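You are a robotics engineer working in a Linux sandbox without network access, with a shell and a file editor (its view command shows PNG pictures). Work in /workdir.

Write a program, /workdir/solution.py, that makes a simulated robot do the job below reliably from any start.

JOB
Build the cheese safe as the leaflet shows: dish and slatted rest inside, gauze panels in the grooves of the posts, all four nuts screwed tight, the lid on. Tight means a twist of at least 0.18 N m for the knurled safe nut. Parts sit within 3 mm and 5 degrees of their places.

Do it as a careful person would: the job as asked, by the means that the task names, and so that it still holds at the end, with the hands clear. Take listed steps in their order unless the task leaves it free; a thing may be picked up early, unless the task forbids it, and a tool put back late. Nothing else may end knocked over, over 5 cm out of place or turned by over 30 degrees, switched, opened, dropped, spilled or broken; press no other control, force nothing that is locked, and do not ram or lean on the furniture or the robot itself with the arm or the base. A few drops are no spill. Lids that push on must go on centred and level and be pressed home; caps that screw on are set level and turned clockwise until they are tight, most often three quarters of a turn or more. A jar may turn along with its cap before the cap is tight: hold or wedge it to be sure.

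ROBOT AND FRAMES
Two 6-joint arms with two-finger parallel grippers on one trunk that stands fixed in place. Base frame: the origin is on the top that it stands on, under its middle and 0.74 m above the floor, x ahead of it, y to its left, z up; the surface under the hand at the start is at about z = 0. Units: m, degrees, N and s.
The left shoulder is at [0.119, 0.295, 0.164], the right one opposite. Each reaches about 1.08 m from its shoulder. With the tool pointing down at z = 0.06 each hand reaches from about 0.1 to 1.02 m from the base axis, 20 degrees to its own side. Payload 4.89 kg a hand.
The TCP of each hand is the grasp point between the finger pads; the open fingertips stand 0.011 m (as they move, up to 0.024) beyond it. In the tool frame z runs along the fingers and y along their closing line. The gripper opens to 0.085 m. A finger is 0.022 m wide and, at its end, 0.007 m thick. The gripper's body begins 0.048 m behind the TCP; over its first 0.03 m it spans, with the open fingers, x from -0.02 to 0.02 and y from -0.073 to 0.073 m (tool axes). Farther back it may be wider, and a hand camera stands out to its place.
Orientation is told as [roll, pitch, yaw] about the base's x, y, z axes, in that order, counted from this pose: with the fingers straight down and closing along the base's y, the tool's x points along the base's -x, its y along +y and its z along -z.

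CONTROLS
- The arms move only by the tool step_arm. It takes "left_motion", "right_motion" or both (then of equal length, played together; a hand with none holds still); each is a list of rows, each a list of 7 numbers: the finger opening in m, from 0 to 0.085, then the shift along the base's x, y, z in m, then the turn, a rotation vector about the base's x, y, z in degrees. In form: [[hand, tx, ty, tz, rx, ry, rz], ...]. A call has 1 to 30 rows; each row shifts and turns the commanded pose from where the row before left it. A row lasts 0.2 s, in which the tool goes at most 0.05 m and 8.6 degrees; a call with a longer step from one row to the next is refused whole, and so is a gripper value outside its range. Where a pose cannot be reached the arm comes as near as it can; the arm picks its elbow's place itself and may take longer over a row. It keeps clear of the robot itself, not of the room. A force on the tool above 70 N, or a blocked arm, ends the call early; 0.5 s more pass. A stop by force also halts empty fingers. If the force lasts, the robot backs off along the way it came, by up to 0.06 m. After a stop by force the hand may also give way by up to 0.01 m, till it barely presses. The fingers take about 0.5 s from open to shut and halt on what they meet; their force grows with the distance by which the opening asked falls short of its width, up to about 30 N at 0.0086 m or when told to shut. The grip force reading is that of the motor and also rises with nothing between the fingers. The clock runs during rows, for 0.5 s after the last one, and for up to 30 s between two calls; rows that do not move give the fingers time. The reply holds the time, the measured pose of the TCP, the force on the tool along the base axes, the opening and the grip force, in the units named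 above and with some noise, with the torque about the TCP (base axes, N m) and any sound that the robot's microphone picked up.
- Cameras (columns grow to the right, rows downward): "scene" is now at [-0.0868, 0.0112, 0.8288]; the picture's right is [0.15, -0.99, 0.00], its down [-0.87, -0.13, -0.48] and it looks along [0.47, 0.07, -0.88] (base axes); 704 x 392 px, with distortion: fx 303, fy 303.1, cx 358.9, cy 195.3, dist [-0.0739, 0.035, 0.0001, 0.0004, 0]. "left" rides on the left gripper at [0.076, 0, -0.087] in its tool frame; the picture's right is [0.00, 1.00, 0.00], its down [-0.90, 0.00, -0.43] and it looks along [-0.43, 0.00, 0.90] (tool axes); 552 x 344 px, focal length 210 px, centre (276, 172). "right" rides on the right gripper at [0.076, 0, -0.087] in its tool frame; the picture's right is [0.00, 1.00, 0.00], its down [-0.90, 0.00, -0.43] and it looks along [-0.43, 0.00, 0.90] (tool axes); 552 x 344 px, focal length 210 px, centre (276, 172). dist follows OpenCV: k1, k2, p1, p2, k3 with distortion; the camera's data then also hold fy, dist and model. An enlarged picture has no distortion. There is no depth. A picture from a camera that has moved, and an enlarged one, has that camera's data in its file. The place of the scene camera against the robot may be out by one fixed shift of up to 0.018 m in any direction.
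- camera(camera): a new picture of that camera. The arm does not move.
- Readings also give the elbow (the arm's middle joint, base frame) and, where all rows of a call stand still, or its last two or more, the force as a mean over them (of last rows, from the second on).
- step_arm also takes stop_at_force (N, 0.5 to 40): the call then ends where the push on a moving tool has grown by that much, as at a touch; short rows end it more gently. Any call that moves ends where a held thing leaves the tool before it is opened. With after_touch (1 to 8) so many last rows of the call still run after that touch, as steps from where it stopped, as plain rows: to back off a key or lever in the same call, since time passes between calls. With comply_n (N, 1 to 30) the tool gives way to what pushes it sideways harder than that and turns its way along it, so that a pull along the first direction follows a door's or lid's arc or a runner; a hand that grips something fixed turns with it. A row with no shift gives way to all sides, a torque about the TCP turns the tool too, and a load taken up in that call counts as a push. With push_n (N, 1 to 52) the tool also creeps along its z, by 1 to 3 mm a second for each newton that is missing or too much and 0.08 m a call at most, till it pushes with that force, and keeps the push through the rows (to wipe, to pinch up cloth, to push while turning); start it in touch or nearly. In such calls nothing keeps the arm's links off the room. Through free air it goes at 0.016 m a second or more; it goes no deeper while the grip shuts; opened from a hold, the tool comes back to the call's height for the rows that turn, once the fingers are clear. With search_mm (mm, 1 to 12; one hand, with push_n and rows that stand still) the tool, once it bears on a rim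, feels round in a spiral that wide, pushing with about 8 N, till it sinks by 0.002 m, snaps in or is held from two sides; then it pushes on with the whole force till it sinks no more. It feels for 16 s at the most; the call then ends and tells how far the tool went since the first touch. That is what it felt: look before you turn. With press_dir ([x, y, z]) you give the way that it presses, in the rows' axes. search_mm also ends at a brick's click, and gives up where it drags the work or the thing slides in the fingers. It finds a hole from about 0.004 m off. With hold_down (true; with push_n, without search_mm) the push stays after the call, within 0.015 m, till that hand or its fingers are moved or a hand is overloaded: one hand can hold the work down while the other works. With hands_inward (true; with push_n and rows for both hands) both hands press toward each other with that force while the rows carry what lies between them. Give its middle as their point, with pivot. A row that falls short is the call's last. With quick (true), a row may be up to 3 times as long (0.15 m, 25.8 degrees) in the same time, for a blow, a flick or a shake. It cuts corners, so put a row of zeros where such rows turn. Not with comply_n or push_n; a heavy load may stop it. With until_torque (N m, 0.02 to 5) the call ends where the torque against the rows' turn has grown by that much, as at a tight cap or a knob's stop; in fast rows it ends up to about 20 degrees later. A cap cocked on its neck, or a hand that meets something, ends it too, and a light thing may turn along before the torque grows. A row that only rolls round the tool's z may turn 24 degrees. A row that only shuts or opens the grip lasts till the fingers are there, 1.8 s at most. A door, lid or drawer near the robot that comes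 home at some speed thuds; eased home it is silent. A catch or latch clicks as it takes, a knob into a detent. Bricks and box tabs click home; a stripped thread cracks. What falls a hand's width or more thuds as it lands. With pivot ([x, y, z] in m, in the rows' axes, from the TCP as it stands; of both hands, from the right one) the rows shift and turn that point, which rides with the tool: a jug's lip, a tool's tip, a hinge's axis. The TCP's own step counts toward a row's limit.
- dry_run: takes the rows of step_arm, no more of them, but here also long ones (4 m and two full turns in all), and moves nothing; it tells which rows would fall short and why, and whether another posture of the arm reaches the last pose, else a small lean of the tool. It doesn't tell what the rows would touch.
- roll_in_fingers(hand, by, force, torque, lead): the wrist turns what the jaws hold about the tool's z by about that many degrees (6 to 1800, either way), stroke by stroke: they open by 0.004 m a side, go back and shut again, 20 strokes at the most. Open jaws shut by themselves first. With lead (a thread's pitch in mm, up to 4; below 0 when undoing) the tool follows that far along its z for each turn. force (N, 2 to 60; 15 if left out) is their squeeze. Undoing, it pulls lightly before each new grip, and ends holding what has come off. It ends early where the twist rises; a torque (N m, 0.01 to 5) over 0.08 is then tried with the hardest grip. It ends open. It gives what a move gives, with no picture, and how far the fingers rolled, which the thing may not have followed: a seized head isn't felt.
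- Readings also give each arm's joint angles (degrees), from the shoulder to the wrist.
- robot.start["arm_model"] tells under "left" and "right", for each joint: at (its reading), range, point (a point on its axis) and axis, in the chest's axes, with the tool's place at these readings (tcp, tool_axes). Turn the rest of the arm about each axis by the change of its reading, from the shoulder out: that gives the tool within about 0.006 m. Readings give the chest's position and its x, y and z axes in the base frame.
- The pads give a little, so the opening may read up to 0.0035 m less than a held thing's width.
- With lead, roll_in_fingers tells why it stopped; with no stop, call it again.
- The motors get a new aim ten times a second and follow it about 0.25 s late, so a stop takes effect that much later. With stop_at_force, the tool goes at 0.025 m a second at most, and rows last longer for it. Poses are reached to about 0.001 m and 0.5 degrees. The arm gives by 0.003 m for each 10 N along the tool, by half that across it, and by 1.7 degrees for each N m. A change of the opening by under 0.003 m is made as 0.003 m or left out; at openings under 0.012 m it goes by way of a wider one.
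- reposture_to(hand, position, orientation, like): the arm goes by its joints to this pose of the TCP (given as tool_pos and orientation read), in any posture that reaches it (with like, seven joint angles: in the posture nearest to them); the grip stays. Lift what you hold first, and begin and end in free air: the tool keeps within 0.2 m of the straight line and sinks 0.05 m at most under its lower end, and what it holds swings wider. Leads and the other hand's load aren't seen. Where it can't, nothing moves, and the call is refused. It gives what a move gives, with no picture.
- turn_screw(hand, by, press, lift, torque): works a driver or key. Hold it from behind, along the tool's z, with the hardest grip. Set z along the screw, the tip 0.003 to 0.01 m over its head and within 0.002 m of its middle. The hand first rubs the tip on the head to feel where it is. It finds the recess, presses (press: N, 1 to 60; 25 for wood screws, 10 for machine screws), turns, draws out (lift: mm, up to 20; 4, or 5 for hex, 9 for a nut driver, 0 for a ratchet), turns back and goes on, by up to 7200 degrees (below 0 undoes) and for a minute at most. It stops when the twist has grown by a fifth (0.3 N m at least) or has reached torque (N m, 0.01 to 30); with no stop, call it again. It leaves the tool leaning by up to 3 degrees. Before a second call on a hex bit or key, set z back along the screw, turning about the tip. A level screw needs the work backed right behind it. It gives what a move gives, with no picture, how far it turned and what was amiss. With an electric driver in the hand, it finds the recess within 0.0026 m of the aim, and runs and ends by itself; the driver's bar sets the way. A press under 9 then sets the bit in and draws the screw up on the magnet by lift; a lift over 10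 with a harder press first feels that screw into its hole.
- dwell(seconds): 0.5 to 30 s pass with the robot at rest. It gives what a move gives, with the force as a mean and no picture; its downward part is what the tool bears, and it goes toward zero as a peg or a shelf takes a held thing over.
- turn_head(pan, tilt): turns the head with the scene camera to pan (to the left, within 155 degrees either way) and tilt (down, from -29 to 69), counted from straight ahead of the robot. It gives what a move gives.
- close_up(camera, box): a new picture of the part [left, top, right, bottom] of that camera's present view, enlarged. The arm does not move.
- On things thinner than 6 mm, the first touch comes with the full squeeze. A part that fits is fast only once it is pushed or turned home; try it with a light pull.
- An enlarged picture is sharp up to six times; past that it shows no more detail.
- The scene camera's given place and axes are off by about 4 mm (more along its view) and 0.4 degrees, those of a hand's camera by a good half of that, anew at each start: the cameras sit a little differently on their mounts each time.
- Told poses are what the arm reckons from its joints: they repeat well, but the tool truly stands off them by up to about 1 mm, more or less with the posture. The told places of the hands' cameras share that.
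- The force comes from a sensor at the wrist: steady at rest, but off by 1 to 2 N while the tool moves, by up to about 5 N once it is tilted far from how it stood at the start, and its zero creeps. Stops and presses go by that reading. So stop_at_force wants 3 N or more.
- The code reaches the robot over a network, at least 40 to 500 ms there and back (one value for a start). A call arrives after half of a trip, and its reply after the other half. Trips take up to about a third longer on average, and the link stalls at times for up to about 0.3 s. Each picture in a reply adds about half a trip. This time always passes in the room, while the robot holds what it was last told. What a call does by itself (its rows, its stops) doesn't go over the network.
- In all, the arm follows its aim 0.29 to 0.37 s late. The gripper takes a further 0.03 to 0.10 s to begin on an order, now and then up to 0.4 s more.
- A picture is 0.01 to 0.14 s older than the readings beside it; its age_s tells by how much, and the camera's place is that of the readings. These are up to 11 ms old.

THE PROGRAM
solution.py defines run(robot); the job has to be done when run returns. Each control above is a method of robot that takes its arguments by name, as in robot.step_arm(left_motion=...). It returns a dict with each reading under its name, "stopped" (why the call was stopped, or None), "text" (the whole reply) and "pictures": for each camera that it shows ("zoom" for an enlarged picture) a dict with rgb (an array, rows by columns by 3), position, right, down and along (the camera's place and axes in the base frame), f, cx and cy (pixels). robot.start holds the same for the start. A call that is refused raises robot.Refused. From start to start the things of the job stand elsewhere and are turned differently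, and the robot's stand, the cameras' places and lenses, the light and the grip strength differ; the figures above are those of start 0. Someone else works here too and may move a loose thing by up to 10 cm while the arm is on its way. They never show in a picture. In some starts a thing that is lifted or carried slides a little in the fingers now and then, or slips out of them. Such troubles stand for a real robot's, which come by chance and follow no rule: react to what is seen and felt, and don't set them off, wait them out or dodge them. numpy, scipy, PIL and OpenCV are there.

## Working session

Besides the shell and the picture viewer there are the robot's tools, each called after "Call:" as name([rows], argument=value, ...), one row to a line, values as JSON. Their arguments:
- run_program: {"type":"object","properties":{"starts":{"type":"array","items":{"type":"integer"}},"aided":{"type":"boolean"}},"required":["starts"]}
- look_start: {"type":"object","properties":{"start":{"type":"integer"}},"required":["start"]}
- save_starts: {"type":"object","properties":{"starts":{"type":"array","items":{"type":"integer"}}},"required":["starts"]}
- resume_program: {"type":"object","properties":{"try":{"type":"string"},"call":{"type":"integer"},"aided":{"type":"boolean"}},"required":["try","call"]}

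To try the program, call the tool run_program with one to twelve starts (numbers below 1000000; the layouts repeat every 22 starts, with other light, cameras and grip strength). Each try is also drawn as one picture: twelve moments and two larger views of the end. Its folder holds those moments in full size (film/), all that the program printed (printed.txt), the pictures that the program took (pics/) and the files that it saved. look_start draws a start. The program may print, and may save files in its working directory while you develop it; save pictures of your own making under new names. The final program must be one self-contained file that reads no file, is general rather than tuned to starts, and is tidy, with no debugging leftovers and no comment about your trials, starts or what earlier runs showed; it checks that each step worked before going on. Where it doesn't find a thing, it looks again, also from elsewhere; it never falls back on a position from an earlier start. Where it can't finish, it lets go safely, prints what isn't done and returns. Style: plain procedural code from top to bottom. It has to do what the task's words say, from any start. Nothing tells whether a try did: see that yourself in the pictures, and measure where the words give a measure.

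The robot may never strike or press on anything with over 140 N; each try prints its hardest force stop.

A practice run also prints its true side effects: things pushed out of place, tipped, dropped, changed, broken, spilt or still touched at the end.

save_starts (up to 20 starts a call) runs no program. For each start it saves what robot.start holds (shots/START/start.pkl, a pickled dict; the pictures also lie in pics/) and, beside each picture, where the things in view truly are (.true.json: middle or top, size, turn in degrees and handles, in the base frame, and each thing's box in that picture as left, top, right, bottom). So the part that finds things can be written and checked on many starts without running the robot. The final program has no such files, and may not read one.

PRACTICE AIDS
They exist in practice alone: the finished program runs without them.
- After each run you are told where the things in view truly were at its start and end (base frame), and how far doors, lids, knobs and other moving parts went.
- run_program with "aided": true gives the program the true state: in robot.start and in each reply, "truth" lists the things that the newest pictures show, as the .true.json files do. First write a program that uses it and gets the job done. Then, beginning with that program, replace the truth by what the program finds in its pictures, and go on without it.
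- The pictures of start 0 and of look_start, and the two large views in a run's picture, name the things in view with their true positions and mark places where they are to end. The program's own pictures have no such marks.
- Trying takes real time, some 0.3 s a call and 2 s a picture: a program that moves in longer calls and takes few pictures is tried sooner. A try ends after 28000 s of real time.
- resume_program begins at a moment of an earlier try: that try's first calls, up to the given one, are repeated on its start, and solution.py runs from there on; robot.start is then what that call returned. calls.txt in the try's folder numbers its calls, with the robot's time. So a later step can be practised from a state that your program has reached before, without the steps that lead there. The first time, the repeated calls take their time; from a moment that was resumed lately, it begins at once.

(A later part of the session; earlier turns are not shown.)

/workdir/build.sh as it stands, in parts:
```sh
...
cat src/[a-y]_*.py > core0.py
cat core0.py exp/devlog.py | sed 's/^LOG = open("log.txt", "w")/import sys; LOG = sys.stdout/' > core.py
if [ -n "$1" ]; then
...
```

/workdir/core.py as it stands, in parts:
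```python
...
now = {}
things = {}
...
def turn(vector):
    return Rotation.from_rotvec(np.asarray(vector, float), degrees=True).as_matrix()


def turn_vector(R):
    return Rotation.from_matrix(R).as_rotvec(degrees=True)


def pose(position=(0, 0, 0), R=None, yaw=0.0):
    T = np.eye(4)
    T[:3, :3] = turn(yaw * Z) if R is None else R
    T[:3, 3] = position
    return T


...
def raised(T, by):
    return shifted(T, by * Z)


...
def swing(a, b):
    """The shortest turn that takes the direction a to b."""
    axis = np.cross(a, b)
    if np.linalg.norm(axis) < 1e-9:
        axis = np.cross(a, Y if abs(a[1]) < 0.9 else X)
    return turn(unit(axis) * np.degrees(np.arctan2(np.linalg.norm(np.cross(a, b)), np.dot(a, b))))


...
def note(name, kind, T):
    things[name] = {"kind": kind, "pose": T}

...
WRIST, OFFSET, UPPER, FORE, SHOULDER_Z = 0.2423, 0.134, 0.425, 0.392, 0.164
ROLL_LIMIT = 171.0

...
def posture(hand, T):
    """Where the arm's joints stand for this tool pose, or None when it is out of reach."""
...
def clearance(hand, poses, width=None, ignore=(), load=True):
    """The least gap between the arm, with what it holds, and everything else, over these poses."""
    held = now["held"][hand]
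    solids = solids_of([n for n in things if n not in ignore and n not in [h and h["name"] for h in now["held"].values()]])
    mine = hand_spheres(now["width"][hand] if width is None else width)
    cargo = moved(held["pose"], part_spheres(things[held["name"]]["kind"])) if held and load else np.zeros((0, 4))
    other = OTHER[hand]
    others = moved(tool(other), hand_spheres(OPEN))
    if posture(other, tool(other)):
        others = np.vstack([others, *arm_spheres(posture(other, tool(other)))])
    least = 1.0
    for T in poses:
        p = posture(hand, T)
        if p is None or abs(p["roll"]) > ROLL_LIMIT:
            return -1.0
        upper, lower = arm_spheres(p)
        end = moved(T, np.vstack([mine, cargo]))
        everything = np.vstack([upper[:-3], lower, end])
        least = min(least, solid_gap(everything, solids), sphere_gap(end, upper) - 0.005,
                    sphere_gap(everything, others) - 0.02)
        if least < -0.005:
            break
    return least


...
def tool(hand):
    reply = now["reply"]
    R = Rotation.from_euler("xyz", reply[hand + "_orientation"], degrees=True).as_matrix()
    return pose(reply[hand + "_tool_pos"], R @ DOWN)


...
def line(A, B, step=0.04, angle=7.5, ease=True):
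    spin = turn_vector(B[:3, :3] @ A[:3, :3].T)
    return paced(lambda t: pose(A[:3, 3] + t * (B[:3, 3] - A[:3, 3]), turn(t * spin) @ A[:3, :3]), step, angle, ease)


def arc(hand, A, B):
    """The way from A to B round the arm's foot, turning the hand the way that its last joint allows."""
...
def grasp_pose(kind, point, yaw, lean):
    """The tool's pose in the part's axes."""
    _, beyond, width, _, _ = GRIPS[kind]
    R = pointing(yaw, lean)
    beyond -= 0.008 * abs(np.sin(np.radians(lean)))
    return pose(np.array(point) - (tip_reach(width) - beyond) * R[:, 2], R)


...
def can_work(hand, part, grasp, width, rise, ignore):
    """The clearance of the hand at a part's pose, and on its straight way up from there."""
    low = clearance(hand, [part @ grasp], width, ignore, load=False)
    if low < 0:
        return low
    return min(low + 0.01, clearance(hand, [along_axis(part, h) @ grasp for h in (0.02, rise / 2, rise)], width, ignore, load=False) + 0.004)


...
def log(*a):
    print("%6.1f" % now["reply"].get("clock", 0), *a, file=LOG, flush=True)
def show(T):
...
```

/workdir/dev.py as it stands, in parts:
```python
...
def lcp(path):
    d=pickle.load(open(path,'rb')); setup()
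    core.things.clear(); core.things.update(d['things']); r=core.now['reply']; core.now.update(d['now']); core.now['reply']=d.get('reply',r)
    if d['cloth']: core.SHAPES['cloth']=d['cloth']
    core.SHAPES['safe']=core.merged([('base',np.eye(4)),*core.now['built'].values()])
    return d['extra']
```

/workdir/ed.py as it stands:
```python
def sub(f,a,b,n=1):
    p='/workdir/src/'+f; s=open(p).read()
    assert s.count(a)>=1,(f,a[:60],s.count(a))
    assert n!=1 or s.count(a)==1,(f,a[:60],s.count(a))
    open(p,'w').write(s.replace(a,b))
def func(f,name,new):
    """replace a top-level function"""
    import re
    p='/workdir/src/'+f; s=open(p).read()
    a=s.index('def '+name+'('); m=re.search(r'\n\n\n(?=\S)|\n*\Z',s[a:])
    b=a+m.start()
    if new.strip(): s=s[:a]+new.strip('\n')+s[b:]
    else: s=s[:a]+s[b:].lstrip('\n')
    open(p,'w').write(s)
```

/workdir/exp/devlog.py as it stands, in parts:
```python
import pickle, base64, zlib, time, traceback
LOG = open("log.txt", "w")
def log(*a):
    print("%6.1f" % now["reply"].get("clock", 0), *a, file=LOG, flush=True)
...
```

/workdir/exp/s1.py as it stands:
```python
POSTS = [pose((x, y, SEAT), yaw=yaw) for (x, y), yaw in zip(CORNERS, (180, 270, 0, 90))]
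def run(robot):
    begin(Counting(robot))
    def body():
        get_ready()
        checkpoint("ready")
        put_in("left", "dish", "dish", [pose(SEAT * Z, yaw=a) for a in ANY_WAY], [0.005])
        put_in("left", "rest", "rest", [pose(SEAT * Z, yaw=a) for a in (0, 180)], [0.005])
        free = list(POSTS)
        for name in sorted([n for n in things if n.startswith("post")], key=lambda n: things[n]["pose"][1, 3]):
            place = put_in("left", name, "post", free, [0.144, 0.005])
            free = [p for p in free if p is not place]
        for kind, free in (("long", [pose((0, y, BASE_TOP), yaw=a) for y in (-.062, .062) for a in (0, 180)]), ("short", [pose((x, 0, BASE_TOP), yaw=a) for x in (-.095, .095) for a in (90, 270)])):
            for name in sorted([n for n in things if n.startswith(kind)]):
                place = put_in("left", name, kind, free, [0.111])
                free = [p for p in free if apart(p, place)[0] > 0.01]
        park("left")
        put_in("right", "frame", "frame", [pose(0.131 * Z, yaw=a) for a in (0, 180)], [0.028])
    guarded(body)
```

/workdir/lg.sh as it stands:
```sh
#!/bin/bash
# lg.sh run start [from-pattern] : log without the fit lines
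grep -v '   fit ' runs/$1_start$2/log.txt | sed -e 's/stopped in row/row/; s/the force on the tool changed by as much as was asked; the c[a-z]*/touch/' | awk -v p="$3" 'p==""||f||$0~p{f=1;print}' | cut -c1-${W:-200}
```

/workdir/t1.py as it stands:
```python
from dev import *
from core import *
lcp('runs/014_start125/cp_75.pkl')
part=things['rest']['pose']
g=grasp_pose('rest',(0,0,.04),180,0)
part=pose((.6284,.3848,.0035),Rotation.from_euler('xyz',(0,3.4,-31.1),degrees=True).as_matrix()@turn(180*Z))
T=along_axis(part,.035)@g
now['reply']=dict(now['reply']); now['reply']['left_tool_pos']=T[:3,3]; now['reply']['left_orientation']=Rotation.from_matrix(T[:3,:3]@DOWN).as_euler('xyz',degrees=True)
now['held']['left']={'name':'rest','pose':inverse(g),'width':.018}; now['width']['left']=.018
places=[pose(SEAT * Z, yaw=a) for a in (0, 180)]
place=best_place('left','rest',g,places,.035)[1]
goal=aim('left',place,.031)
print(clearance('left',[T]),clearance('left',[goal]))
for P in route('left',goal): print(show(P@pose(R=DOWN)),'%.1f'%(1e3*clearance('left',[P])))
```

```bash
cd /workdir && python3 - <<'E'
from ed import *
func('c_arm.py','route','''
def shortfall(hand, way, ends, enough=1.0):
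    """By how much a way misses its margin; near a cramped end the margin is no wider than the room there."""
    worst = 0.0
    halves = [pose((P[:3, 3] + Q[:3, 3]) / 2, swing(Z, Z) @ turn(turn_vector(Q[:3, :3] @ P[:3, :3].T) / 2) @ P[:3, :3]) for P, Q in zip(way, way[1:])]
    for T in way[::-1] + halves:
        margin = min([MARGIN] + [room - 0.002 + 0.25 * np.hypot(*(T - end)[:2, 3]) for end, room in ends])
        worst = max(worst, margin - clearance(hand, [T]))
        if worst > enough:
            break
    return worst


def route(hand, goal, start=None):
    """The lowest clear way to the goal: up, across and down. None when there is none."""
    start = tool(hand) if start is None else start
    ends = [(T, clearance(hand, [T])) for T in (start, goal)]
    if ends[1][1] < 0:
        return None
    low = min(start[2, 3], goal[2, 3])
    heights = [(start[2, 3], goal[2, 3])] + [(max(z, start[2, 3]), max(z, goal[2, 3])) for z in np.arange(low + 0.04, 0.5, 0.04)]
    best = (0.006, None)
    for za, zb in heights:
        A, B = raised(start, za - start[2, 3]), raised(goal, zb - goal[2, 3])
        across = arc(hand, A, B)
        if across is not None:
            way = (line(start, A) if za > start[2, 3] else []) + across + (line(B, goal) if zb > goal[2, 3] else [])
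            best = min(best, (shortfall(hand, [start] + way, ends, best[0]), way), key=lambda b: b[0])
            if best[0] <= 0:
                break
    return best[1]
''')
sub('c_arm.py','swing(Z, Z) @ ','')
sub('c_arm.py','ROLL_LIMIT = 171.0','ROLL_LIMIT, MARGIN = 171.0, 0.016')
sub('c_arm.py','''        if least < -0.005:
            break''','''        if least < -0.02:
            break''')
s=open('exp/devlog.py').read()
s=s.replace('''print("%6.1f" % now["reply"].get("clock", 0), *a''','''print("%6.1f" % now["reply"].get("clock", 0), *a, *(["wall %.0f cpu %.0f" % (time.time() - T0, time.process_time())] if a[0] == "CHECKPOINT" else [])''').replace('LOG = open("log.txt", "w")','LOG = open("log.txt", "w")\nT0 = time.time()')
open('exp/devlog.py','w').write(s)
E
sed -i 's/\[0.144, 0.005\]/[0.144, 0.121, 0.005]/' exp/s1.py; ./build.sh exp/s1.py; python3 t1.py; cat > t2.py <<'E'
from dev import *
from core import *
lcp('runs/012_start123/cp_75.pkl')
note('rest','rest',pose((.5987,.5593,.0042),Rotation.from_euler('xyz',(6.9,0.1,106.4),degrees=True).as_matrix()))
part=things['rest']['pose']
for yaw in (0,180):
  for lean in (0,-15,15):
    g=grasp_pose('rest',(0,0,.04),yaw,lean); p=posture('left',part@g)
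    print(yaw,lean,p and p['roll'],[ (n,round(1e3*can_work('left',part,g,.026,.06,[m for m in things if m!=n]),1)) for n in things if n!='rest' and can_work('left',part,g,.026,.06,[m for m in things if m!=n])<0.02])
E
python3 t2.py
```

```text
-0.008126882261141995 0.02266806921512081
[633.1 382.0 115.6 | -0.0 3.4 -31.1] -8.1
[633.1 382.0 155.6 | -0.0 3.4 -31.1] -8.1
[633.1 382.0 195.6 | -0.0 3.4 -31.1] -1.8
[633.1 382.0 235.6 | -0.0 3.4 -31.1] 19.7
[633.1 382.0 255.6 | -0.0 3.4 -31.1] 39.6
[631.9 361.2 255.6 | 0.0 3.3 -33.6] 39.8
[627.2 319.7 255.6 | 0.0 3.0 -38.6] 41.0
[619.5 278.7 255.6 | 0.0 2.7 -43.6] 43.9
[608.8 238.4 255.6 | 0.0 2.4 -48.5] 50.0
[595.3 199.0 255.6 | 0.0 2.1 -53.5] 60.4
[578.9 160.6 255.6 | 0.0 1.8 -58.4] 75.3
[559.8 123.5 255.6 | 0.0 1.6 -63.3] 83.8
[538.1 87.9 255.6 | 0.0 1.3 -68.3] 68.3
[513.9 54.0 255.6 | 0.0 1.0 -73.2] 72.1
[487.3 21.9 255.6 | 0.0 0.7 -78.1] 55.0
[458.5 -8.2 255.6 | 0.0 0.5 -82.9] 41.7
[427.5 -36.2 255.6 | 0.0 0.2 -87.8] 40.8
[411.3 -49.4 255.6 | 0.0 0.0 -90.2] 49.6
[411.3 -49.4 236.6 | 0.0 0.0 -90.2] 35.8
[411.3 -49.4 198.6 | 0.0 0.0 -90.2] 27.3
[411.3 -49.4 160.6 | 0.0 0.0 -90.2] 22.6
[411.3 -49.4 122.6 | 0.0 0.0 -90.2] 22.6
[411.3 -49.4 103.6 | 0.0 0.0 -90.2] 22.7
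0 0 78.71717191905348 [('furniture', np.float64(-14.3))]
0 -15 85.1170066109739 [('furniture', np.float64(-20.2))]
0 15 71.817746781802 [('furniture', np.float64(-8.2))]
180 0 -101.28282808094653 [('furniture', np.float64(-14.3))]
180 -15 -108.18225321819801 [('furniture', np.float64(-8.2))]
180 15 -94.88299338902613 [('furniture', np.float64(-20.2))]
```

Call:
run_program(starts=[121,122,124,125,127,128])

```text
start 121: the program ran to its end; ended at 296 s after 164 calls; force stops 0; side effects: cs post2 is still touched; picture: runs/015_start121/film.png
truly, at the start (base frame, m): cheese safe base middle [0.194, -0.01, 0.08], turned -176.0 degrees; grooved safe post middle [0.225, 0.484, 0.066], turned 90.0 degrees; grooved safe post middle [0.225, 0.418, 0.066], turned 90.0 degrees; grooved safe post middle [0.225, 0.352, 0.066], turned 90.0 degrees; grooved safe post middle [0.225, 0.286, 0.066], turned 90.0 degrees; long gauze panel middle [0.375, 0.385, 0.063], turned -90.0 degrees; long gauze panel middle [0.44, 0.385, 0.063], turned -90.0 degrees; short gauze panel middle [0.305, 0.454, 0.063], turned -90.0 degrees; short gauze panel middle [0.305, 0.316, 0.063], turned -90.0 degrees; little vinegar dish middle [0.606, 0.246, 0.014], turned -132.0 degrees; slatted cheese rest middle [0.571, 0.403, 0.03], turned 100.0 degrees; safe top frame middle [0.386, -0.285, 0.024], turned -90.0 degrees; cheese safe lid middle [0.242, -0.233, 0.03], turned -90.0 degrees; knurled safe nut middle [0.092, -0.314, 0.009], turned 161.0 degrees; knurled safe nut middle [0.401, -0.136, 0.009], turned 173.0 degrees; knurled safe nut middle [0.271, -0.347, 0.017], turned -90.0 degrees
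truly, at the end (base frame, m): cheese safe base middle [0.411, 0.048, 0.08], turned -90.0 degrees; grooved safe post middle [0.225, 0.484, 0.066], turned 90.0 degrees; grooved safe post middle [0.225, 0.418, 0.066], turned 90.0 degrees; grooved safe post middle [0.35, 0.143, 0.073], turned -90.0 degrees; grooved safe post middle [0.472, -0.047, 0.073], turned 90.0 degrees; long gauze panel middle [0.375, 0.385, 0.063], turned -90.0 degrees; long gauze panel middle [0.44, 0.385, 0.063], turned -90.0 degrees; short gauze panel middle [0.305, 0.454, 0.063], turned -90.0 degrees; short gauze panel middle [0.305, 0.316, 0.063], turned -90.0 degrees; little vinegar dish middle [0.41, 0.049, 0.025], turned -164.0 degrees; slatted cheese rest middle [0.411, 0.048, 0.037], turned -90.0 degrees; safe top frame middle [0.386, -0.285, 0.024], turned -90.0 degrees; cheese safe lid middle [0.242, -0.233, 0.03], turned -90.0 degrees; knurled safe nut middle [0.092, -0.314, 0.009], turned 161.0 degrees; knurled safe nut middle [0.401, -0.136, 0.009], turned 173.0 degrees; knurled safe nut middle [0.271, -0.347, 0.017], turned -90.0 degrees
FAILED Trouble('the post 5 did not go in')

start 122: the program ran to its end; ended at 543 s after 315 calls; force stops 0; side effects: cs long0 is still touched; picture: runs/015_start122/film.png
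truly, at the start (base frame, m): cheese safe base middle [0.167, 0.071, 0.08], turned -102.0 degrees; grooved safe post middle [0.225, 0.534, 0.066], turned 90.0 degrees; grooved safe post middle [0.225, 0.468, 0.066], turned 90.0 degrees; grooved safe post middle [0.225, 0.402, 0.066], turned 90.0 degrees; grooved safe post middle [0.225, 0.336, 0.066], turned 90.0 degrees; long gauze panel middle [0.375, 0.435, 0.063], turned -90.0 degrees; long gauze panel middle [0.44, 0.435, 0.063], turned -90.0 degrees; short gauze panel middle [0.305, 0.504, 0.063], turned -90.0 degrees; short gauze panel middle [0.305, 0.366, 0.063], turned -90.0 degrees; little vinegar dish middle [0.6, 0.366, 0.018], turned 94.0 degrees; slatted cheese rest middle [0.554, 0.484, 0.03], turned -92.0 degrees; safe top frame middle [0.386, -0.235, 0.024], turned -90.0 degrees; cheese safe lid middle [0.242, -0.183, 0.03], turned -90.0 degrees; knurled safe nut middle [0.117, -0.251, 0.009], turned 101.0 degrees; knurled safe nut middle [0.225, -0.342, 0.017], turned -102.0 degrees; knurled safe nut middle [0.271, -0.297, 0.017], turned -90.0 degrees
truly, at the end (base frame, m): cheese safe base middle [0.409, 0.102, 0.08], turned -90.0 degrees; grooved safe post middle [0.471, 0.197, 0.073], turned -180.0 degrees; grooved safe post middle [0.471, 0.007, 0.073], turned 90.0 degrees; grooved safe post middle [0.348, 0.007, 0.073], turned 0.0 degrees; grooved safe post middle [0.347, 0.197, 0.073], turned -89.0 degrees; long gauze panel middle [0.346, 0.1, 0.182], turned 89.0 degrees; long gauze panel middle [0.44, 0.435, 0.063], turned -90.0 degrees; short gauze panel middle [0.305, 0.504, 0.063], turned -90.0 degrees; short gauze panel middle [0.305, 0.366, 0.063], turned -90.0 degrees; little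 vinegar dish middle [0.409, 0.102, 0.025], turned 105.0 degrees; slatted cheese rest middle [0.409, 0.102, 0.037], turned 90.0 degrees; safe top frame middle [0.386, -0.235, 0.024], turned -90.0 degrees; cheese safe lid middle [0.242, -0.183, 0.03], turned -90.0 degrees; knurled safe nut middle [0.225, -0.342, 0.017], turned -102.0 degrees; knurled safe nut middle [0.271, -0.349, 0.017], turned -90.0 degrees; cheese safe leaflet middle [0.577, -0.31, 0.133], turned -90.0 degrees
FAILED Trouble('the long 0 did not go in')

start 124: the program ran to its end; ended at 417 s after 229 calls; force stops 0; side effects: cs post1 is still touched; picture: runs/015_start124/film.png
truly, at the start (base frame, m): cheese safe base middle [0.224, 0.12, 0.08], turned 59.0 degrees; grooved safe post middle [0.225, 0.584, 0.066], turned 90.0 degrees; grooved safe post middle [0.225, 0.518, 0.066], turned 90.0 degrees; grooved safe post middle [0.225, 0.452, 0.066], turned 90.0 degrees; grooved safe post middle [0.225, 0.386, 0.066], turned 90.0 degrees; long gauze panel middle [0.375, 0.485, 0.063], turned -90.0 degrees; long gauze panel middle [0.44, 0.485, 0.063], turned -90.0 degrees; short gauze panel middle [0.305, 0.554, 0.063], turned -90.0 degrees; short gauze panel middle [0.305, 0.416, 0.063], turned -90.0 degrees; little vinegar dish middle [0.595, 0.341, 0.018], turned 24.0 degrees; slatted cheese rest middle [0.563, 0.453, 0.03], turned 91.0 degrees; safe top frame middle [0.386, -0.185, 0.024], turned -90.0 degrees; cheese safe lid middle [0.242, -0.133, 0.03], turned -90.0 degrees; knurled safe nut middle [0.204, -0.335, 0.013], turned -4.0 degrees; knurled safe nut middle [0.37, -0.34, 0.013], turned 180.0 degrees; knurled safe nut middle [0.271, -0.299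, 0.017], turned -90.0 degrees
truly, at the end (base frame, m): cheese safe base middle [0.408, 0.149, 0.08], turned 90.0 degrees; grooved safe post middle [0.225, 0.584, 0.066], turned 90.0 degrees; grooved safe post middle [0.346, 0.244, 0.193], turned -91.0 degrees; grooved safe post middle [0.47, 0.054, 0.073], turned 90.0 degrees; grooved safe post middle [0.346, 0.054, 0.073], turned 0.0 degrees; long gauze panel middle [0.375, 0.485, 0.063], turned -90.0 degrees; long gauze panel middle [0.44, 0.485, 0.063], turned -90.0 degrees; short gauze panel middle [0.305, 0.554, 0.063], turned -90.0 degrees; short gauze panel middle [0.305, 0.416, 0.063], turned -90.0 degrees; little vinegar dish middle [0.407, 0.149, 0.025], turned 53.0 degrees; slatted cheese rest middle [0.408, 0.149, 0.037], turned -90.0 degrees; safe top frame middle [0.386, -0.185, 0.024], turned -90.0 degrees; cheese safe lid middle [0.242, -0.133, 0.03], turned -90.0 degrees; knurled safe nut middle [0.204, -0.335, 0.013], turned -4.0 degrees; knurled safe nut middle [0.37, -0.34, 0.013], turned 180.0 degrees; knurled safe nut middle [0.271, -0.299, 0.017], turned -90.0 degrees
FAILED Trouble('the post 6 did not go in')

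start 125: the program ran to its end; ended at 495 s after 274 calls; force stops 0; side effects: cs long0 is still touched; picture: runs/015_start125/film.png
truly, at the start (base frame, m): cheese safe base middle [0.216, -0.039, 0.08], turned 122.0 degrees; grooved safe post middle [0.275, 0.384, 0.066], turned 90.0 degrees; grooved safe post middle [0.275, 0.318, 0.066], turned 90.0 degrees; grooved safe post middle [0.275, 0.252, 0.066], turned 90.0 degrees; grooved safe post middle [0.275, 0.186, 0.066], turned 90.0 degrees; long gauze panel middle [0.425, 0.285, 0.063], turned -90.0 degrees; long gauze panel middle [0.49, 0.285, 0.063], turned -90.0 degrees; short gauze panel middle [0.355, 0.354, 0.063], turned -90.0 degrees; short gauze panel middle [0.355, 0.216, 0.063], turned -90.0 degrees; little vinegar dish middle [0.563, 0.163, 0.018], turned 159.0 degrees; slatted cheese rest middle [0.627, 0.386, 0.026], turned -31.0 degrees; safe top frame middle [0.436, -0.385, 0.024], turned -90.0 degrees; cheese safe lid middle [0.292, -0.333, 0.03], turned -90.0 degrees; knurled safe nut middle [0.16, -0.379, 0.009], turned 120.0 degrees; knurled safe nut middle [0.275, -0.491, 0.017], turned 19.0 degrees; knurled safe nut middle [0.39, -0.236, 0.009], turned 86.0 degrees
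truly, at the end (base frame, m): cheese safe base middle [0.408, -0.05, 0.08], turned 91.0 degrees; grooved safe post middle [0.344, 0.044, 0.073], turned -89.0 degrees; grooved safe post middle [0.468, 0.046, 0.073], turned -179.0 degrees; grooved safe post middle [0.472, -0.143, 0.073], turned 91.0 degrees; grooved safe post middle [0.348, -0.147, 0.073], turned 1.0 degrees; long gauze panel middle [0.349, -0.053, 0.181], turned -89.0 degrees; long gauze panel middle [0.49, 0.285, 0.063], turned -90.0 degrees; short gauze panel middle [0.355, 0.354, 0.063], turned -90.0 degrees; short gauze panel middle [0.355, 0.216, 0.063], turned -90.0 degrees; little vinegar dish middle [0.409, -0.05, 0.025], turned 110.0 degrees; slatted cheese rest middle [0.408, -0.05, 0.037], turned -89.0 degrees; safe top frame middle [0.436, -0.385, 0.024], turned -90.0 degrees; cheese safe lid middle [0.292, -0.333, 0.03], turned -90.0 degrees; knurled safe nut middle [0.16, -0.379, 0.009], turned 120.0 degrees; knurled safe nut middle [0.275, -0.491, 0.017], turned 19.0 degrees; knurled safe nut middle [0.39, -0.236, 0.009], turned 86.0 degrees
FAILED Trouble('the long 0 did not go in')

start 127: the program ran to its end; ended at 328 s after 174 calls; force stops 0; side effects: none; picture: runs/015_start127/film.png
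truly, at the start (base frame, m): cheese safe base middle [0.191, -0.056, 0.08], turned 179.0 degrees; grooved safe post middle [0.225, 0.434, 0.066], turned 90.0 degrees; grooved safe post middle [0.225, 0.368, 0.066], turned 90.0 degrees; grooved safe post middle [0.225, 0.302, 0.066], turned 90.0 degrees; grooved safe post middle [0.225, 0.236, 0.066], turned 90.0 degrees; long gauze panel middle [0.375, 0.335, 0.063], turned -90.0 degrees; long gauze panel middle [0.44, 0.335, 0.063], turned -90.0 degrees; short gauze panel middle [0.305, 0.404, 0.063], turned -90.0 degrees; short gauze panel middle [0.305, 0.266, 0.063], turned -90.0 degrees; little vinegar dish middle [0.608, 0.222, 0.018], turned -58.0 degrees; slatted cheese rest middle [0.591, 0.423, 0.026], turned -103.0 degrees; safe top frame middle [0.386, -0.335, 0.024], turned -90.0 degrees; cheese safe lid middle [0.242, -0.283, 0.03], turned -90.0 degrees; knurled safe nut middle [0.215, -0.449, 0.017], turned -90.0 degrees; knurled safe nut middle [0.271, -0.397, 0.017], turned -90.0 degrees; knurled safe nut middle [0.261, -0.446, 0.017], turned 60.0 degrees
truly, at the end (base frame, m): cheese safe base middle [0.409, 0.001, 0.08], turned 90.0 degrees; grooved safe post middle [0.225, 0.434, 0.066], turned 90.0 degrees; grooved safe post middle [0.225, 0.368, 0.066], turned 90.0 degrees; grooved safe post middle [0.435, 0.131, 0.058], turned 166.0 degrees; grooved safe post middle [0.47, -0.094, 0.073], turned 90.0 degrees; long gauze panel middle [0.375, 0.335, 0.063], turned -90.0 degrees; long gauze panel middle [0.44, 0.335, 0.063], turned -90.0 degrees; short gauze panel middle [0.305, 0.404, 0.063], turned -90.0 degrees; short gauze panel middle [0.305, 0.266, 0.063], turned -90.0 degrees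; little vinegar dish middle [0.408, 0.001, 0.025], turned -88.0 degrees; slatted cheese rest middle [0.408, 0.001, 0.037], turned 90.0 degrees; safe top frame middle [0.386, -0.335, 0.024], turned -90.0 degrees; cheese safe lid middle [0.242, -0.283, 0.03], turned -90.0 degrees; knurled safe nut middle [0.271, -0.397, 0.017], turned -90.0 degrees; cheese safe leaflet middle [0.577, -0.41, 0.133], turned -90.0 degrees; safe shelf board middle [0.556, 0.314, 0.004], turned -87.0 degrees
FAILED Trouble('the left arm did not arrive')

start 128: the program ran to its end; ended at 71 s after 38 calls; force stops 0; side effects: none; picture: runs/015_start128/film.png
truly, at the start (base frame, m): cheese safe base middle [0.192, 0.136, 0.08], turned -97.0 degrees; grooved safe post middle [0.275, 0.534, 0.066], turned 90.0 degrees; grooved safe post middle [0.275, 0.468, 0.066], turned 90.0 degrees; grooved safe post middle [0.275, 0.402, 0.066], turned 90.0 degrees; grooved safe post middle [0.275, 0.336, 0.066], turned 90.0 degrees; long gauze panel middle [0.425, 0.435, 0.063], turned -90.0 degrees; long gauze panel middle [0.49, 0.435, 0.063], turned -90.0 degrees; short gauze panel middle [0.355, 0.504, 0.063], turned -90.0 degrees; short gauze panel middle [0.355, 0.366, 0.063], turned -90.0 degrees; little vinegar dish middle [0.617, 0.346, 0.018], turned -118.0 degrees; slatted cheese rest middle [0.622, 0.565, 0.026], turned 17.0 degrees; safe top frame middle [0.436, -0.235, 0.024], turned -90.0 degrees; cheese safe lid middle [0.292, -0.183, 0.03], turned -90.0 degrees; knurled safe nut middle [0.162, -0.219, 0.009], turned -120.0 degrees; knurled safe nut middle [0.259, -0.361, 0.017], turned -39.0 degrees; knurled safe nut middle [0.44, -0.09, 0.01],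 turned 63.0 degrees
truly, at the end (base frame, m): cheese safe base middle [0.409, 0.099, 0.08], turned -89.0 degrees; grooved safe post middle [0.275, 0.534, 0.066], turned 90.0 degrees; grooved safe post middle [0.275, 0.468, 0.066], turned 90.0 degrees; grooved safe post middle [0.275, 0.402, 0.066], turned 90.0 degrees; grooved safe post middle [0.275, 0.336, 0.066], turned 90.0 degrees; long gauze panel middle [0.425, 0.435, 0.063], turned -90.0 degrees; long gauze panel middle [0.49, 0.435, 0.063], turned -90.0 degrees; short gauze panel middle [0.355, 0.504, 0.063], turned -90.0 degrees; short gauze panel middle [0.355, 0.366, 0.063], turned -90.0 degrees; little vinegar dish middle [0.617, 0.346, 0.018], turned -118.0 degrees; slatted cheese rest middle [0.622, 0.565, 0.026], turned 17.0 degrees; safe top frame middle [0.436, -0.235, 0.024], turned -90.0 degrees; cheese safe lid middle [0.292, -0.183, 0.03], turned -90.0 degrees; knurled safe nut middle [0.162, -0.219, 0.009], turned -120.0 degrees; knurled safe nut middle [0.259, -0.361, 0.017], turned -39.0 degrees; knurled safe nut middle [0.44, -0.09, 0.01], turned 63.0 degrees
FAILED Trouble('the left camera has no good view of the base')
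```

```bash
cd /workdir; grep -h CHECKPOINT runs/015_start122/log.txt | tail -3; for s in 121 124 127 128; do echo == $s; grep -v '   fit ' runs/015_start$s/log.txt | grep -B9 Traceback | grep -v Traceback | sed -e 's/stopped in row/row/; s/the force on the tool changed by as much as was asked; the c[a-z]*/touch/' | cut -c1-180; done
```

```text
 395.4 CHECKPOINT post 7 lined up call 225 wall 792 cpu 14
 463.3 CHECKPOINT post 7 done call 264 wall 969 cpu 15
 488.8 CHECKPOINT long 0 lined up call 280 wall 1011 cpu 16
== 121
 288.7 STOP row 5 (left hand): touch tool [349.4 143.3 144.1 | -0.3 -0.7 -0.4] F [-0.3, 1.4, -0.5] T [-0.22, -0.03, -0.02] w 0.0240 g 22
 288.7 entry 5 try 0 False [0.2 -0.1 6.4 | -0.0 -0.1 -0.4] tool [349.4 143.3 144.1 | -0.3 -0.7 -0.4] F [-0.3, 1.4, -0.5] T [-0.22, -0.03, -0.02] w 0.0240 g 22
 289.9 held post 5 change [0.2 0.2 0.3 | -0.1 -0.2 -0.0]
 292.5 STOP row 10 (left hand): the force on the tool changed by as much as was asked; the  tool [349.6 143.5 140.5 | -0.2 -0.7 0.1] F [0.0, 1.6, 0.6] T [-0.13, -0.04, 0.0] w 0.024
 292.5 entry 5 try 1 False [-0.6 0.2 2.4 | 0.1 0.0 0.2] tool [349.6 143.5 140.5 | -0.2 -0.7 0.1] F [0.0, 1.6, 0.6] T [-0.13, -0.04, 0.0] w 0.0240 g 23
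 293.8 STOP row 4 (left hand): touch tool [349.6 143.5 140.5 | -0.3 -0.7 0.1] F [0.0, 1.5, 0.6] T [-0.17, -0.05, -0.01] w 0.0240 g 23
 293.8 seated True [-0.4 0.2 2.4 | 0.1 -0.1 0.2] tool [349.6 143.5 140.5 | -0.3 -0.7 0.1] F [0.0, 1.5, 0.6] T [-0.17, -0.05, -0.01] w 0.0240 g 23
 295.5 STOP row 5 (left hand): touch tool [349.6 143.5 140.5 | -0.3 -0.7 0.1] F [0.1, 1.5, 0.6] T [-0.17, -0.03, 0.0] w 0.0240 g 23
 295.5 seated True [-0.4 0.2 2.4 | 0.1 -0.1 0.2] tool [349.6 143.5 140.5 | -0.3 -0.7 0.1] F [0.1, 1.5, 0.6] T [-0.17, -0.03, 0.0] w 0.0240 g 23
== 124
 405.3 STOP row 9 (left hand): touch tool [347.2 233.4 252.7 | -0.5 27.7 -90.3] F [1.0, 0.7, 3.5] T [-0.2, 0.1, 0.11] w 0.0241 g 39
 405.3 entry 121 try 11 False [3.4 -0.1 118.9 | -0.0 -0.3 0.4] tool [347.2 233.4 252.7 | -0.5 27.7 -90.3] F [1.0, 0.7, 3.5] T [-0.2, 0.1, 0.11] w 0.0241 g 39
 409.2 STOP row 8 (left hand): touch tool [347.4 237.2 253.0 | -0.2 27.5 -90.6] F [0.8, 0.1, 3.8] T [-0.3, 0.08, 0.07] w 0.0241 g 40
 409.2 entry 121 try 12 False [-0.0 0.7 119.2 | 0.2 -0.5 -0.1] tool [347.4 237.2 253.0 | -0.2 27.5 -90.6] F [0.8, 0.1, 3.8] T [-0.3, 0.08, 0.07] w 0.0241 g 40
 410.9 held post 6 change [-0.4 -0.2 -0.1 | -0.0 0.7 0.0]
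 412.9 STOP row 5 (left hand): touch tool [349.1 237.1 254.9 | -0.7 28.3 -90.8] F [1.4, 0.8, 2.6] T [-0.3, 0.21, 0.14] w 0.0241 g 41
 412.9 entry 121 try 13 False [-2.5 1.4 121.2 | -0.2 0.9 -0.1] tool [349.1 237.1 254.9 | -0.7 28.3 -90.8] F [1.4, 0.8, 2.6] T [-0.3, 0.21, 0.14] w 0.0241 g 41
 416.9 STOP row 9 (left hand): touch tool [346.0 236.3 252.8 | -0.5 27.4 -90.6] F [1.5, 1.7, 3.1] T [0.01, 0.05, 0.11] w 0.0241 g 40
 416.9 entry 121 try 14 False [0.2 -1.4 119.0 | -0.0 0.0 0.0] tool [346.0 236.3 252.8 | -0.5 27.4 -90.6] F [1.5, 1.7, 3.1] T [0.01, 0.05, 0.11] w 0.0241 g 40
== 127
 301.6 STOP row 4 (left hand): touch tool [468.6 -93.9 133.5 | -0.1 -1.5 0.1] F [1.3, -1.0, 0.3] T [0.06, -0.12, -0.02] w 0.0241 g 41
 301.6 seated True [-1.4 0.0 -0.1 | 0.1 0.2 0.1] tool [468.6 -93.9 133.5 | -0.1 -1.5 0.1] F [1.3, -1.0, 0.3] T [0.06, -0.12, -0.02] w 0.0241 g 41
 304.9 placed post 4 [-1.5 0.8 -0.2 | -0.0 0.1 -0.1]
 306.6 CHECKPOINT post 4 done call 163 wall 624 cpu 11
 306.6 plan post 5 cost 0.40 [0.0 0.0 116.0 | 0.0 0.0 180.0]
 319.3 at grasp post 5 [0.3 -0.2 -11.8 | -0.1 -0.3 0.2] tool [224.3 302.7 135.3 | 0.2 -1.4 -89.9] F [-0.5, -0.1, 0.0] T [0.04, -0.05, 0.0] w 0.0403 g 0
 320.6 closed tool [224.3 302.7 135.4 | 0.1 -1.4 -89.9] F [-0.5, 0.4, 0.6] T [-0.05, -0.03, 0.0] w 0.0241 g 42
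 323.3 held post 5 change [-0.3 -0.3 0.3 | 0.0 0.8 0.0]
 327.4 STOP row 15 (left hand): the held thing left the tool; the commanded pose is now the tool [464.0 103.4 311.3 | 0.3 -0.6 -2.4] F [-0.6, 0.1, -0.2] T [-0.03, -0.08, 0.0] w 0.0
== 128
  36.0 STOP row 17 (right hand): the force on the tool changed by as much as was asked; the tool [188.1 96.1 45.4 | 0.0 -0.2 -7.3] F [1.2, 0.7, 1.0] T [-0.08, 0.15, 0.01] w 0.0000 
  38.1 mount right [1.5 1.7 3.7 | -0.1 0.0 -0.0] 3 touch error -2.5 [193.3 137.4 1.3 | 0.0 -0.1 82.9]
  38.1 drag room 0.015814178992251324
  54.0 STOP row 16 (right hand): the force on the tool changed by as much as was asked; the tool [187.7 96.5 37.4 | -0.2 0.1 -6.8] F [0.0, 0.3, -0.3] T [-0.03, 0.01, 0.0] w 0.0467 
  54.0 in slot [-41.2 0.3 36.2 | -179.7 -0.1 90.3] tool [187.7 96.5 37.4 | -0.2 0.1 -6.8] F [0.0, 0.3, -0.3] T [-0.03, 0.01, 0.0] w 0.0467 g 0
```

```bash
cd /workdir && grep -h "entry 121" runs/015_start*/log.txt | cut -c1-66 | awk '{printf "%s %s %s %s %s | ", $5,$6,$7,$8,$9} NR%4==0{print ""}'; echo; for s in 122 125; do ./lg.sh 015 $s "long 0 lined up" | grep -E "entry|held|CHECK" | cut -c1-170 | head -22; done; tail -22 runs/015_start128/log.txt | head -8 | cut -c1-150
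```

```text
0 False [0.5 -0.7 120.3 | 1 False [-0.3 0.7 120.4 | 2 False [1.2 -0.1 120.3 | 3 False [-0.5 0.0 120.6 | 
4 False [-0.9 3.4 119.0 | 5 True [-0.0 -1.7 114.0 | 0 True [0.2 -0.6 114.4 | 0 False [-0.1 -0.4 121.4 | 
1 False [-0.4 0.5 120.8 | 2 False [0.9 -0.3 121.1 | 3 False [-0.5 -0.0 121.1 | 4 True [0.2 1.1 115.4 | 
0 False [0.5 0.4 120.8 | 1 True [0.4 0.7 114.3 | 0 False [0.8 0.5 120.2 | 1 True [0.2 -0.3 114.5 | 
0 False [-0.1 -0.6 120.4 | 1 False [0.4 0.4 120.3 | 2 False [0.9 -0.3 120.2 | 3 False [0.0 0.5 119.8 | 
4 False [0.6 0.2 120.4 | 5 False [0.3 -0.5 120.1 | 6 False [-0.0 -1.0 120.3 | 7 False [0.7 1.0 120.4 | 
8 False [0.2 -0.6 120.4 | 9 False [1.2 -1.1 120.2 | 10 False [-0.2 0.8 120.4 | 11 False [1.5 -0.4 120.4 | 
12 True [-1.2 -0.1 114.5 | 0 False [-0.9 0.2 120.1 | 1 True [-0.2 0.5 113.9 | 0 False [-0.5 0.8 120.9 | 
1 False [-0.4 0.8 120.9 | 2 False [1.2 -0.6 120.7 | 3 False [-0.6 0.7 120.6 | 4 False [-1.1 0.8 120.7 | 
5 False [0.7 -0.8 120.7 | 6 True [-0.7 0.4 114.8 | 0 False [0.7 -0.2 119.4 | 1 False [-1.7 -0.4 119.4 | 
2 False [1.5 -1.0 119.5 | 3 False [-0.5 0.3 119.1 | 4 False [-2.3 1.9 119.4 | 5 False [0.5 -0.3 119.2 | 
6 False [1.3 -1.2 119.4 | 7 False [7.3 2.1 118.5 | 8 False [-2.0 -0.4 119.2 | 9 False [-0.3 -2.6 121.2 | 
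10 False [-7.7 -0.2 124.7 | 11 False [3.4 -0.1 118.9 | 12 False [-0.0 0.7 119.2 | 13 False [-2.5 1.4 121.2 | 
14 False [0.2 -1.4 119.0 | 0 True [0.4 -0.2 113.8 | 0 False [-0.5 -1.0 120.2 | 1 False [0.9 0.4 120.0 | 
2 False [-0.1 0.5 119.8 | 3 False [-0.6 -0.7 119.9 | 4 False [-0.1 2.2 119.9 | 5 False [0.1 -1.3 120.0 | 
6 True [0.2 0.3 114.2 | 0 False [0.2 0.7 121.0 | 1 True [0.2 -0.4 113.5 | 0 True [0.9 -0.2 113.1 | 
0 False [0.2 0.2 122.4 | 1 False [0.4 2.8 119.9 | 2 False [1.3 -1.4 119.8 | 3 False [-0.4 -0.5 119.6 | 
4 False [-0.7 -1.5 119.8 | 5 False [0.3 -1.0 119.6 | 6 False [0.6 -0.1 119.7 | 7 False [1.2 1.1 119.7 | 
8 False [-0.3 -0.4 119.7 | 9 False [0.9 -1.2 119.4 | 10 False [-0.4 -0.1 119.9 | 11 False [1.4 0.1 119.9 | 
12 True [-0.7 -0.6 114.9 | 
 488.8 CHECKPOINT long 0 lined up call 280 wall 1011 cpu 16
 492.2 entry 111 try 0 False [-0.9 0.3 110.8 | 0.1 0.3 -0.1] tool [347.6 104.8 242.7 | -0.1 -4.3 -90.4] F [1.0, 2.2, -0.3] T [-0.24, 0.12, 0.03] w 0.0060 g 24
 493.6 held long 0 change [-0.1 -0.0 -0.0 | -0.0 0.2 -0.0]
 495.8 entry 111 try 1 False [0.1 -0.4 110.9 | 0.0 -0.2 -0.0] tool [347.1 104.9 242.8 | -0.2 -5.0 -90.3] F [1.0, 2.1, -0.5] T [-0.06, 0.12, 0.01] w 0.0060 g 25
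 498.7 entry 111 try 2 False [1.4 0.1 112.3 | 0.0 -0.1 -0.0] tool [347.6 103.4 244.2 | -0.2 -4.9 -90.3] F [0.9, 1.1, -0.3] T [-0.05, 0.12, 0.03] w 0.0060 g 24
 502.5 entry 111 try 3 False [-1.3 -0.1 107.9 | -0.1 -0.1 -0.0] tool [347.6 106.1 239.8 | -0.3 -4.9 -90.3] F [0.5, 0.8, -1.0] T [-0.1, 0.06, 0.01] w 0.0060 g 24
 504.1 held long 0 change [-0.0 -0.0 -0.0 | 0.0 0.2 0.0]
 506.4 entry 111 try 4 False [-0.8 0.7 110.3 | -0.1 0.1 -0.1] tool [348.5 105.1 242.2 | -0.3 -4.8 -90.4] F [0.9, 0.8, -1.1] T [-0.06, 0.11, 0.02] w 0.0060 g 24
 509.6 entry 111 try 5 False [-0.0 -1.4 111.0 | 0.1 0.0 -0.0] tool [346.0 104.5 242.9 | -0.1 -4.9 -90.3] F [1.1, 2.2, -1.0] T [-0.01, 0.12, 0.03] w 0.0060 g 25
 513.0 entry 111 try 6 False [0.4 -0.5 110.9 | -0.2 -0.4 -0.0] tool [347.5 104.9 242.8 | -0.4 -5.3 -90.3] F [1.1, 1.6, -0.4] T [-0.15, 0.16, 0.02] w 0.0060 g 24
 514.4 held long 0 change [0.1 0.3 -0.0 | 0.0 0.1 0.1]
 516.2 entry 111 try 7 False [0.2 1.6 111.7 | 0.4 0.1 0.3] tool [348.1 103.9 243.5 | 0.2 -4.9 -89.9] F [0.6, 2.1, -0.8] T [-0.11, 0.13, -0.01] w 0.0060 g 25
 520.4 entry 111 try 8 False [-0.1 -1.1 108.3 | 0.2 -0.5 -0.0] tool [345.8 105.5 240.1 | 0.0 -5.5 -90.2] F [0.7, 1.4, -0.7] T [-0.06, 0.12, 0.0] w 0.0060 g 24
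 523.8 entry 111 try 9 False [-0.0 -0.8 111.3 | 0.0 0.1 -0.1] tool [346.5 104.2 243.1 | -0.2 -4.9 -90.2] F [1.1, 1.2, 0.2] T [-0.08, 0.15, 0.0] w 0.0060 g 25
 525.1 held long 0 change [-0.0 -0.3 -0.0 | -0.0 0.2 -0.1]
 527.9 entry 111 try 10 False [-0.4 0.9 108.5 | -0.2 -0.2 0.1] tool [348.9 105.2 240.3 | -0.4 -5.4 -90.2] F [1.1, 1.4, 0.3] T [-0.17, 0.11, 0.0] w 0.0060 g 25
 531.0 entry 111 try 11 False [0.8 0.5 112.0 | 0.2 0.1 0.1] tool [347.7 103.4 243.8 | 0.0 -5.1 -90.2] F [0.9, 2.0, -0.6] T [0.05, 0.13, 0.0] w 0.0060 g 24
 535.1 entry 111 try 12 False [-1.4 0.3 107.2 | 0.2 -0.3 0.1] tool [347.6 106.4 239.0 | 0.0 -5.5 -90.2] F [1.0, 0.9, -0.7] T [-0.12, 0.16, 0.03] w 0.0060 g 24
 536.7 held long 0 change [-0.1 0.2 -0.0 | 0.0 0.2 0.1]
 539.0 entry 111 try 13 False [-1.3 1.3 110.1 | -0.1 0.4 -0.0] tool [349.0 105.1 241.9 | -0.3 -5.0 -90.2] F [1.6, 3.3, 0.4] T [0.02, 0.12, 0.05] w 0.0060 g 25
 542.5 entry 111 try 14 False [0.2 -1.6 110.5 | -0.0 -0.1 -0.3] tool [345.9 104.6 242.3 | -0.2 -5.5 -90.5] F [1.3, 1.7, -0.1] T [-0.14, 0.16, 0.0] w 0.0060 g 24
 438.7 CHECKPOINT long 0 lined up call 239 wall 836 cpu 14
 442.7 entry 111 try 0 False [-0.7 -0.6 109.8 | 0.1 0.1 0.1] tool [346.8 -50.1 242.9 | 0.0 -2.5 -89.0] F [1.0, 0.6, 0.6] T [-0.11, 0.12, -0.01] w 0.0060 g 25
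 444.3 held long 0 change [-0.1 -0.0 -0.0 | 0.0 0.1 0.0]
 447.0 entry 111 try 1 False [-0.5 -1.8 109.8 | -0.4 0.0 -0.4] tool [346.8 -50.1 242.9 | 0.6 -2.5 -89.5] F [0.6, 0.8, 0.1] T [-0.14, 0.05, -0.03] w 0.0060 g 25
 450.8 entry 111 try 2 False [0.3 0.0 109.1 | 0.1 0.2 0.1] tool [346.0 -48.9 242.2 | 0.1 -2.7 -89.0] F [0.6, 0.2, -0.6] T [-0.05, 0.06, -0.01] w 0.0060 g 25
 454.3 entry 111 try 3 False [0.1 -1.0 111.6 | -0.1 -0.3 0.1] tool [346.6 -50.1 244.7 | 0.3 -2.2 -89.0] F [0.7, 0.6, -1.0] T [-0.11, 0.07, -0.01] w 0.0060 g 26
 455.7 held long 0 change [-0.0 -0.0 -0.0 | 0.0 0.1 -0.0]
 458.0 entry 111 try 4 False [0.0 0.4 110.9 | 0.1 0.1 -0.1] tool [345.6 -49.3 244.0 | 0.1 -2.7 -89.2] F [0.8, 0.6, -0.7] T [0.01, 0.1, -0.01] w 0.0060 g 26
 461.4 entry 111 try 5 False [-0.6 -1.5 111.5 | 0.1 0.2 -0.1] tool [347.5 -49.7 244.6 | 0.1 -2.8 -89.2] F [0.5, 1.0, 0.1] T [-0.04, 0.06, -0.01] w 0.0060 g 26
 464.5 entry 111 try 6 False [-0.5 -0.2 112.1 | -0.0 0.0 0.0] tool [346.0 -50.0 245.2 | 0.2 -2.6 -89.1] F [0.8, 0.9, -0.4] T [-0.03, 0.11, -0.02] w 0.0060 g 25
 465.9 held long 0 change [-0.1 -0.0 -0.0 | 0.0 0.1 0.0]
 468.6 entry 111 try 7 False [0.3 0.7 109.3 | -0.0 0.1 -0.0] tool [345.2 -49.0 242.4 | 0.2 -2.8 -89.1] F [0.8, 0.5, 0.7] T [-0.16, 0.08, -0.01] w 0.0060 g 25
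 471.8 entry 111 try 8 False [-0.4 -1.4 112.0 | 0.1 -0.1 -0.1] tool [347.5 -50.1 245.1 | 0.1 -2.6 -89.2] F [0.5, 1.4, -0.1] T [-0.03, 0.09, -0.02] w 0.0060 g 26
 475.7 entry 111 try 9 False [0.7 -1.5 108.0 | 0.1 0.4 -0.0] tool [347.6 -48.0 241.1 | 0.1 -3.1 -89.1] F [0.5, 0.7, -0.6] T [-0.11, 0.08, 0.0] w 0.0060 g 26
 477.3 held long 0 change [0.0 0.2 -0.0 | 0.0 0.1 0.1]
 479.3 entry 111 try 10 False [-0.1 0.5 112.0 | 0.1 -0.4 -0.2] tool [345.4 -50.4 245.1 | 0.1 -2.4 -89.2] F [0.2, 1.8, -0.9] T [0.02, 0.13, -0.05] w 0.0060 g 25
 483.5 entry 111 try 11 False [0.4 -0.9 108.3 | -0.3 0.4 -0.2] tool [346.0 -48.3 241.3 | 0.5 -3.2 -89.2] F [0.5, 0.5, 0.6] T [-0.13, 0.06, -0.01] w 0.0060 g 26
 486.8 entry 111 try 12 False [-0.9 -0.3 112.0 | -0.0 -0.4 -0.1] tool [346.0 -51.2 245.1 | 0.2 -2.4 -89.1] F [0.6, 1.1, -0.9] T [0.06, 0.03, 0.0] w 0.0060 g 25
 488.2 held long 0 change [0.0 -0.1 -0.0 | -0.0 0.1 -0.1]
 491.1 entry 111 try 13 False [-0.4 1.9 109.0 | 0.2 0.0 0.5] tool [344.3 -49.9 242.0 | 0.0 -2.9 -88.6] F [0.7, 0.7, -0.3] T [-0.07, 0.06, 0.0] w 0.0060 g 26
 495.1 entry 111 try 14 False [0.1 -3.1 108.7 | -0.3 0.1 -0.0] tool [348.3 -49.2 241.7 | 0.5 -3.0 -89.1] F [0.6, 1.0, 0.3] T [-0.07, 0.03, -0.01] w 0.0060 g 26
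  27.0    fit safe [193.3 137.4 3.8 | 0.0 -0.1 82.9] share 0.74 0.80 0.68 1221 colour 1.00 zoom 1.2
  36.0 STOP stopped in row 17 (right hand): the force on the tool changed by as much as was asked; the tool [188.1 96.1 45.4 | 0.0 -0.2 -7.3] F [1.2, 
  38.1 mount right [1.5 1.7 3.7 | -0.1 0.0 -0.0] 3 touch error -2.5 [193.3 137.4 1.3 | 0.0 -0.1 82.9]
  38.1 drag room 0.015814178992251324
  42.8    fit safe [193.1 137.4 1.3 | -0.0 -0.1 82.9] share 0.77 0.83 0.72 365 colour 0.97 zoom 1.2
  54.0 STOP stopped in row 16 (right hand): the force on the tool changed by as much as was asked; the tool [187.7 96.5 37.4 | -0.2 0.1 -6.8] F [0.0, 
  54.0 in slot [-41.2 0.3 36.2 | -179.7 -0.1 90.3] tool [187.7 96.5 37.4 | -0.2 0.1 -6.8] F [0.0, 0.3, -0.3] T [-0.03, 0.01, 0.0] w 0.0467 g 0
  67.5    fit safe [409.9 99.5 1.3 | 0.1 -0.1 90.7] share 0.84 0.86 0.81 365 colour 0.97 zoom 1.1
```

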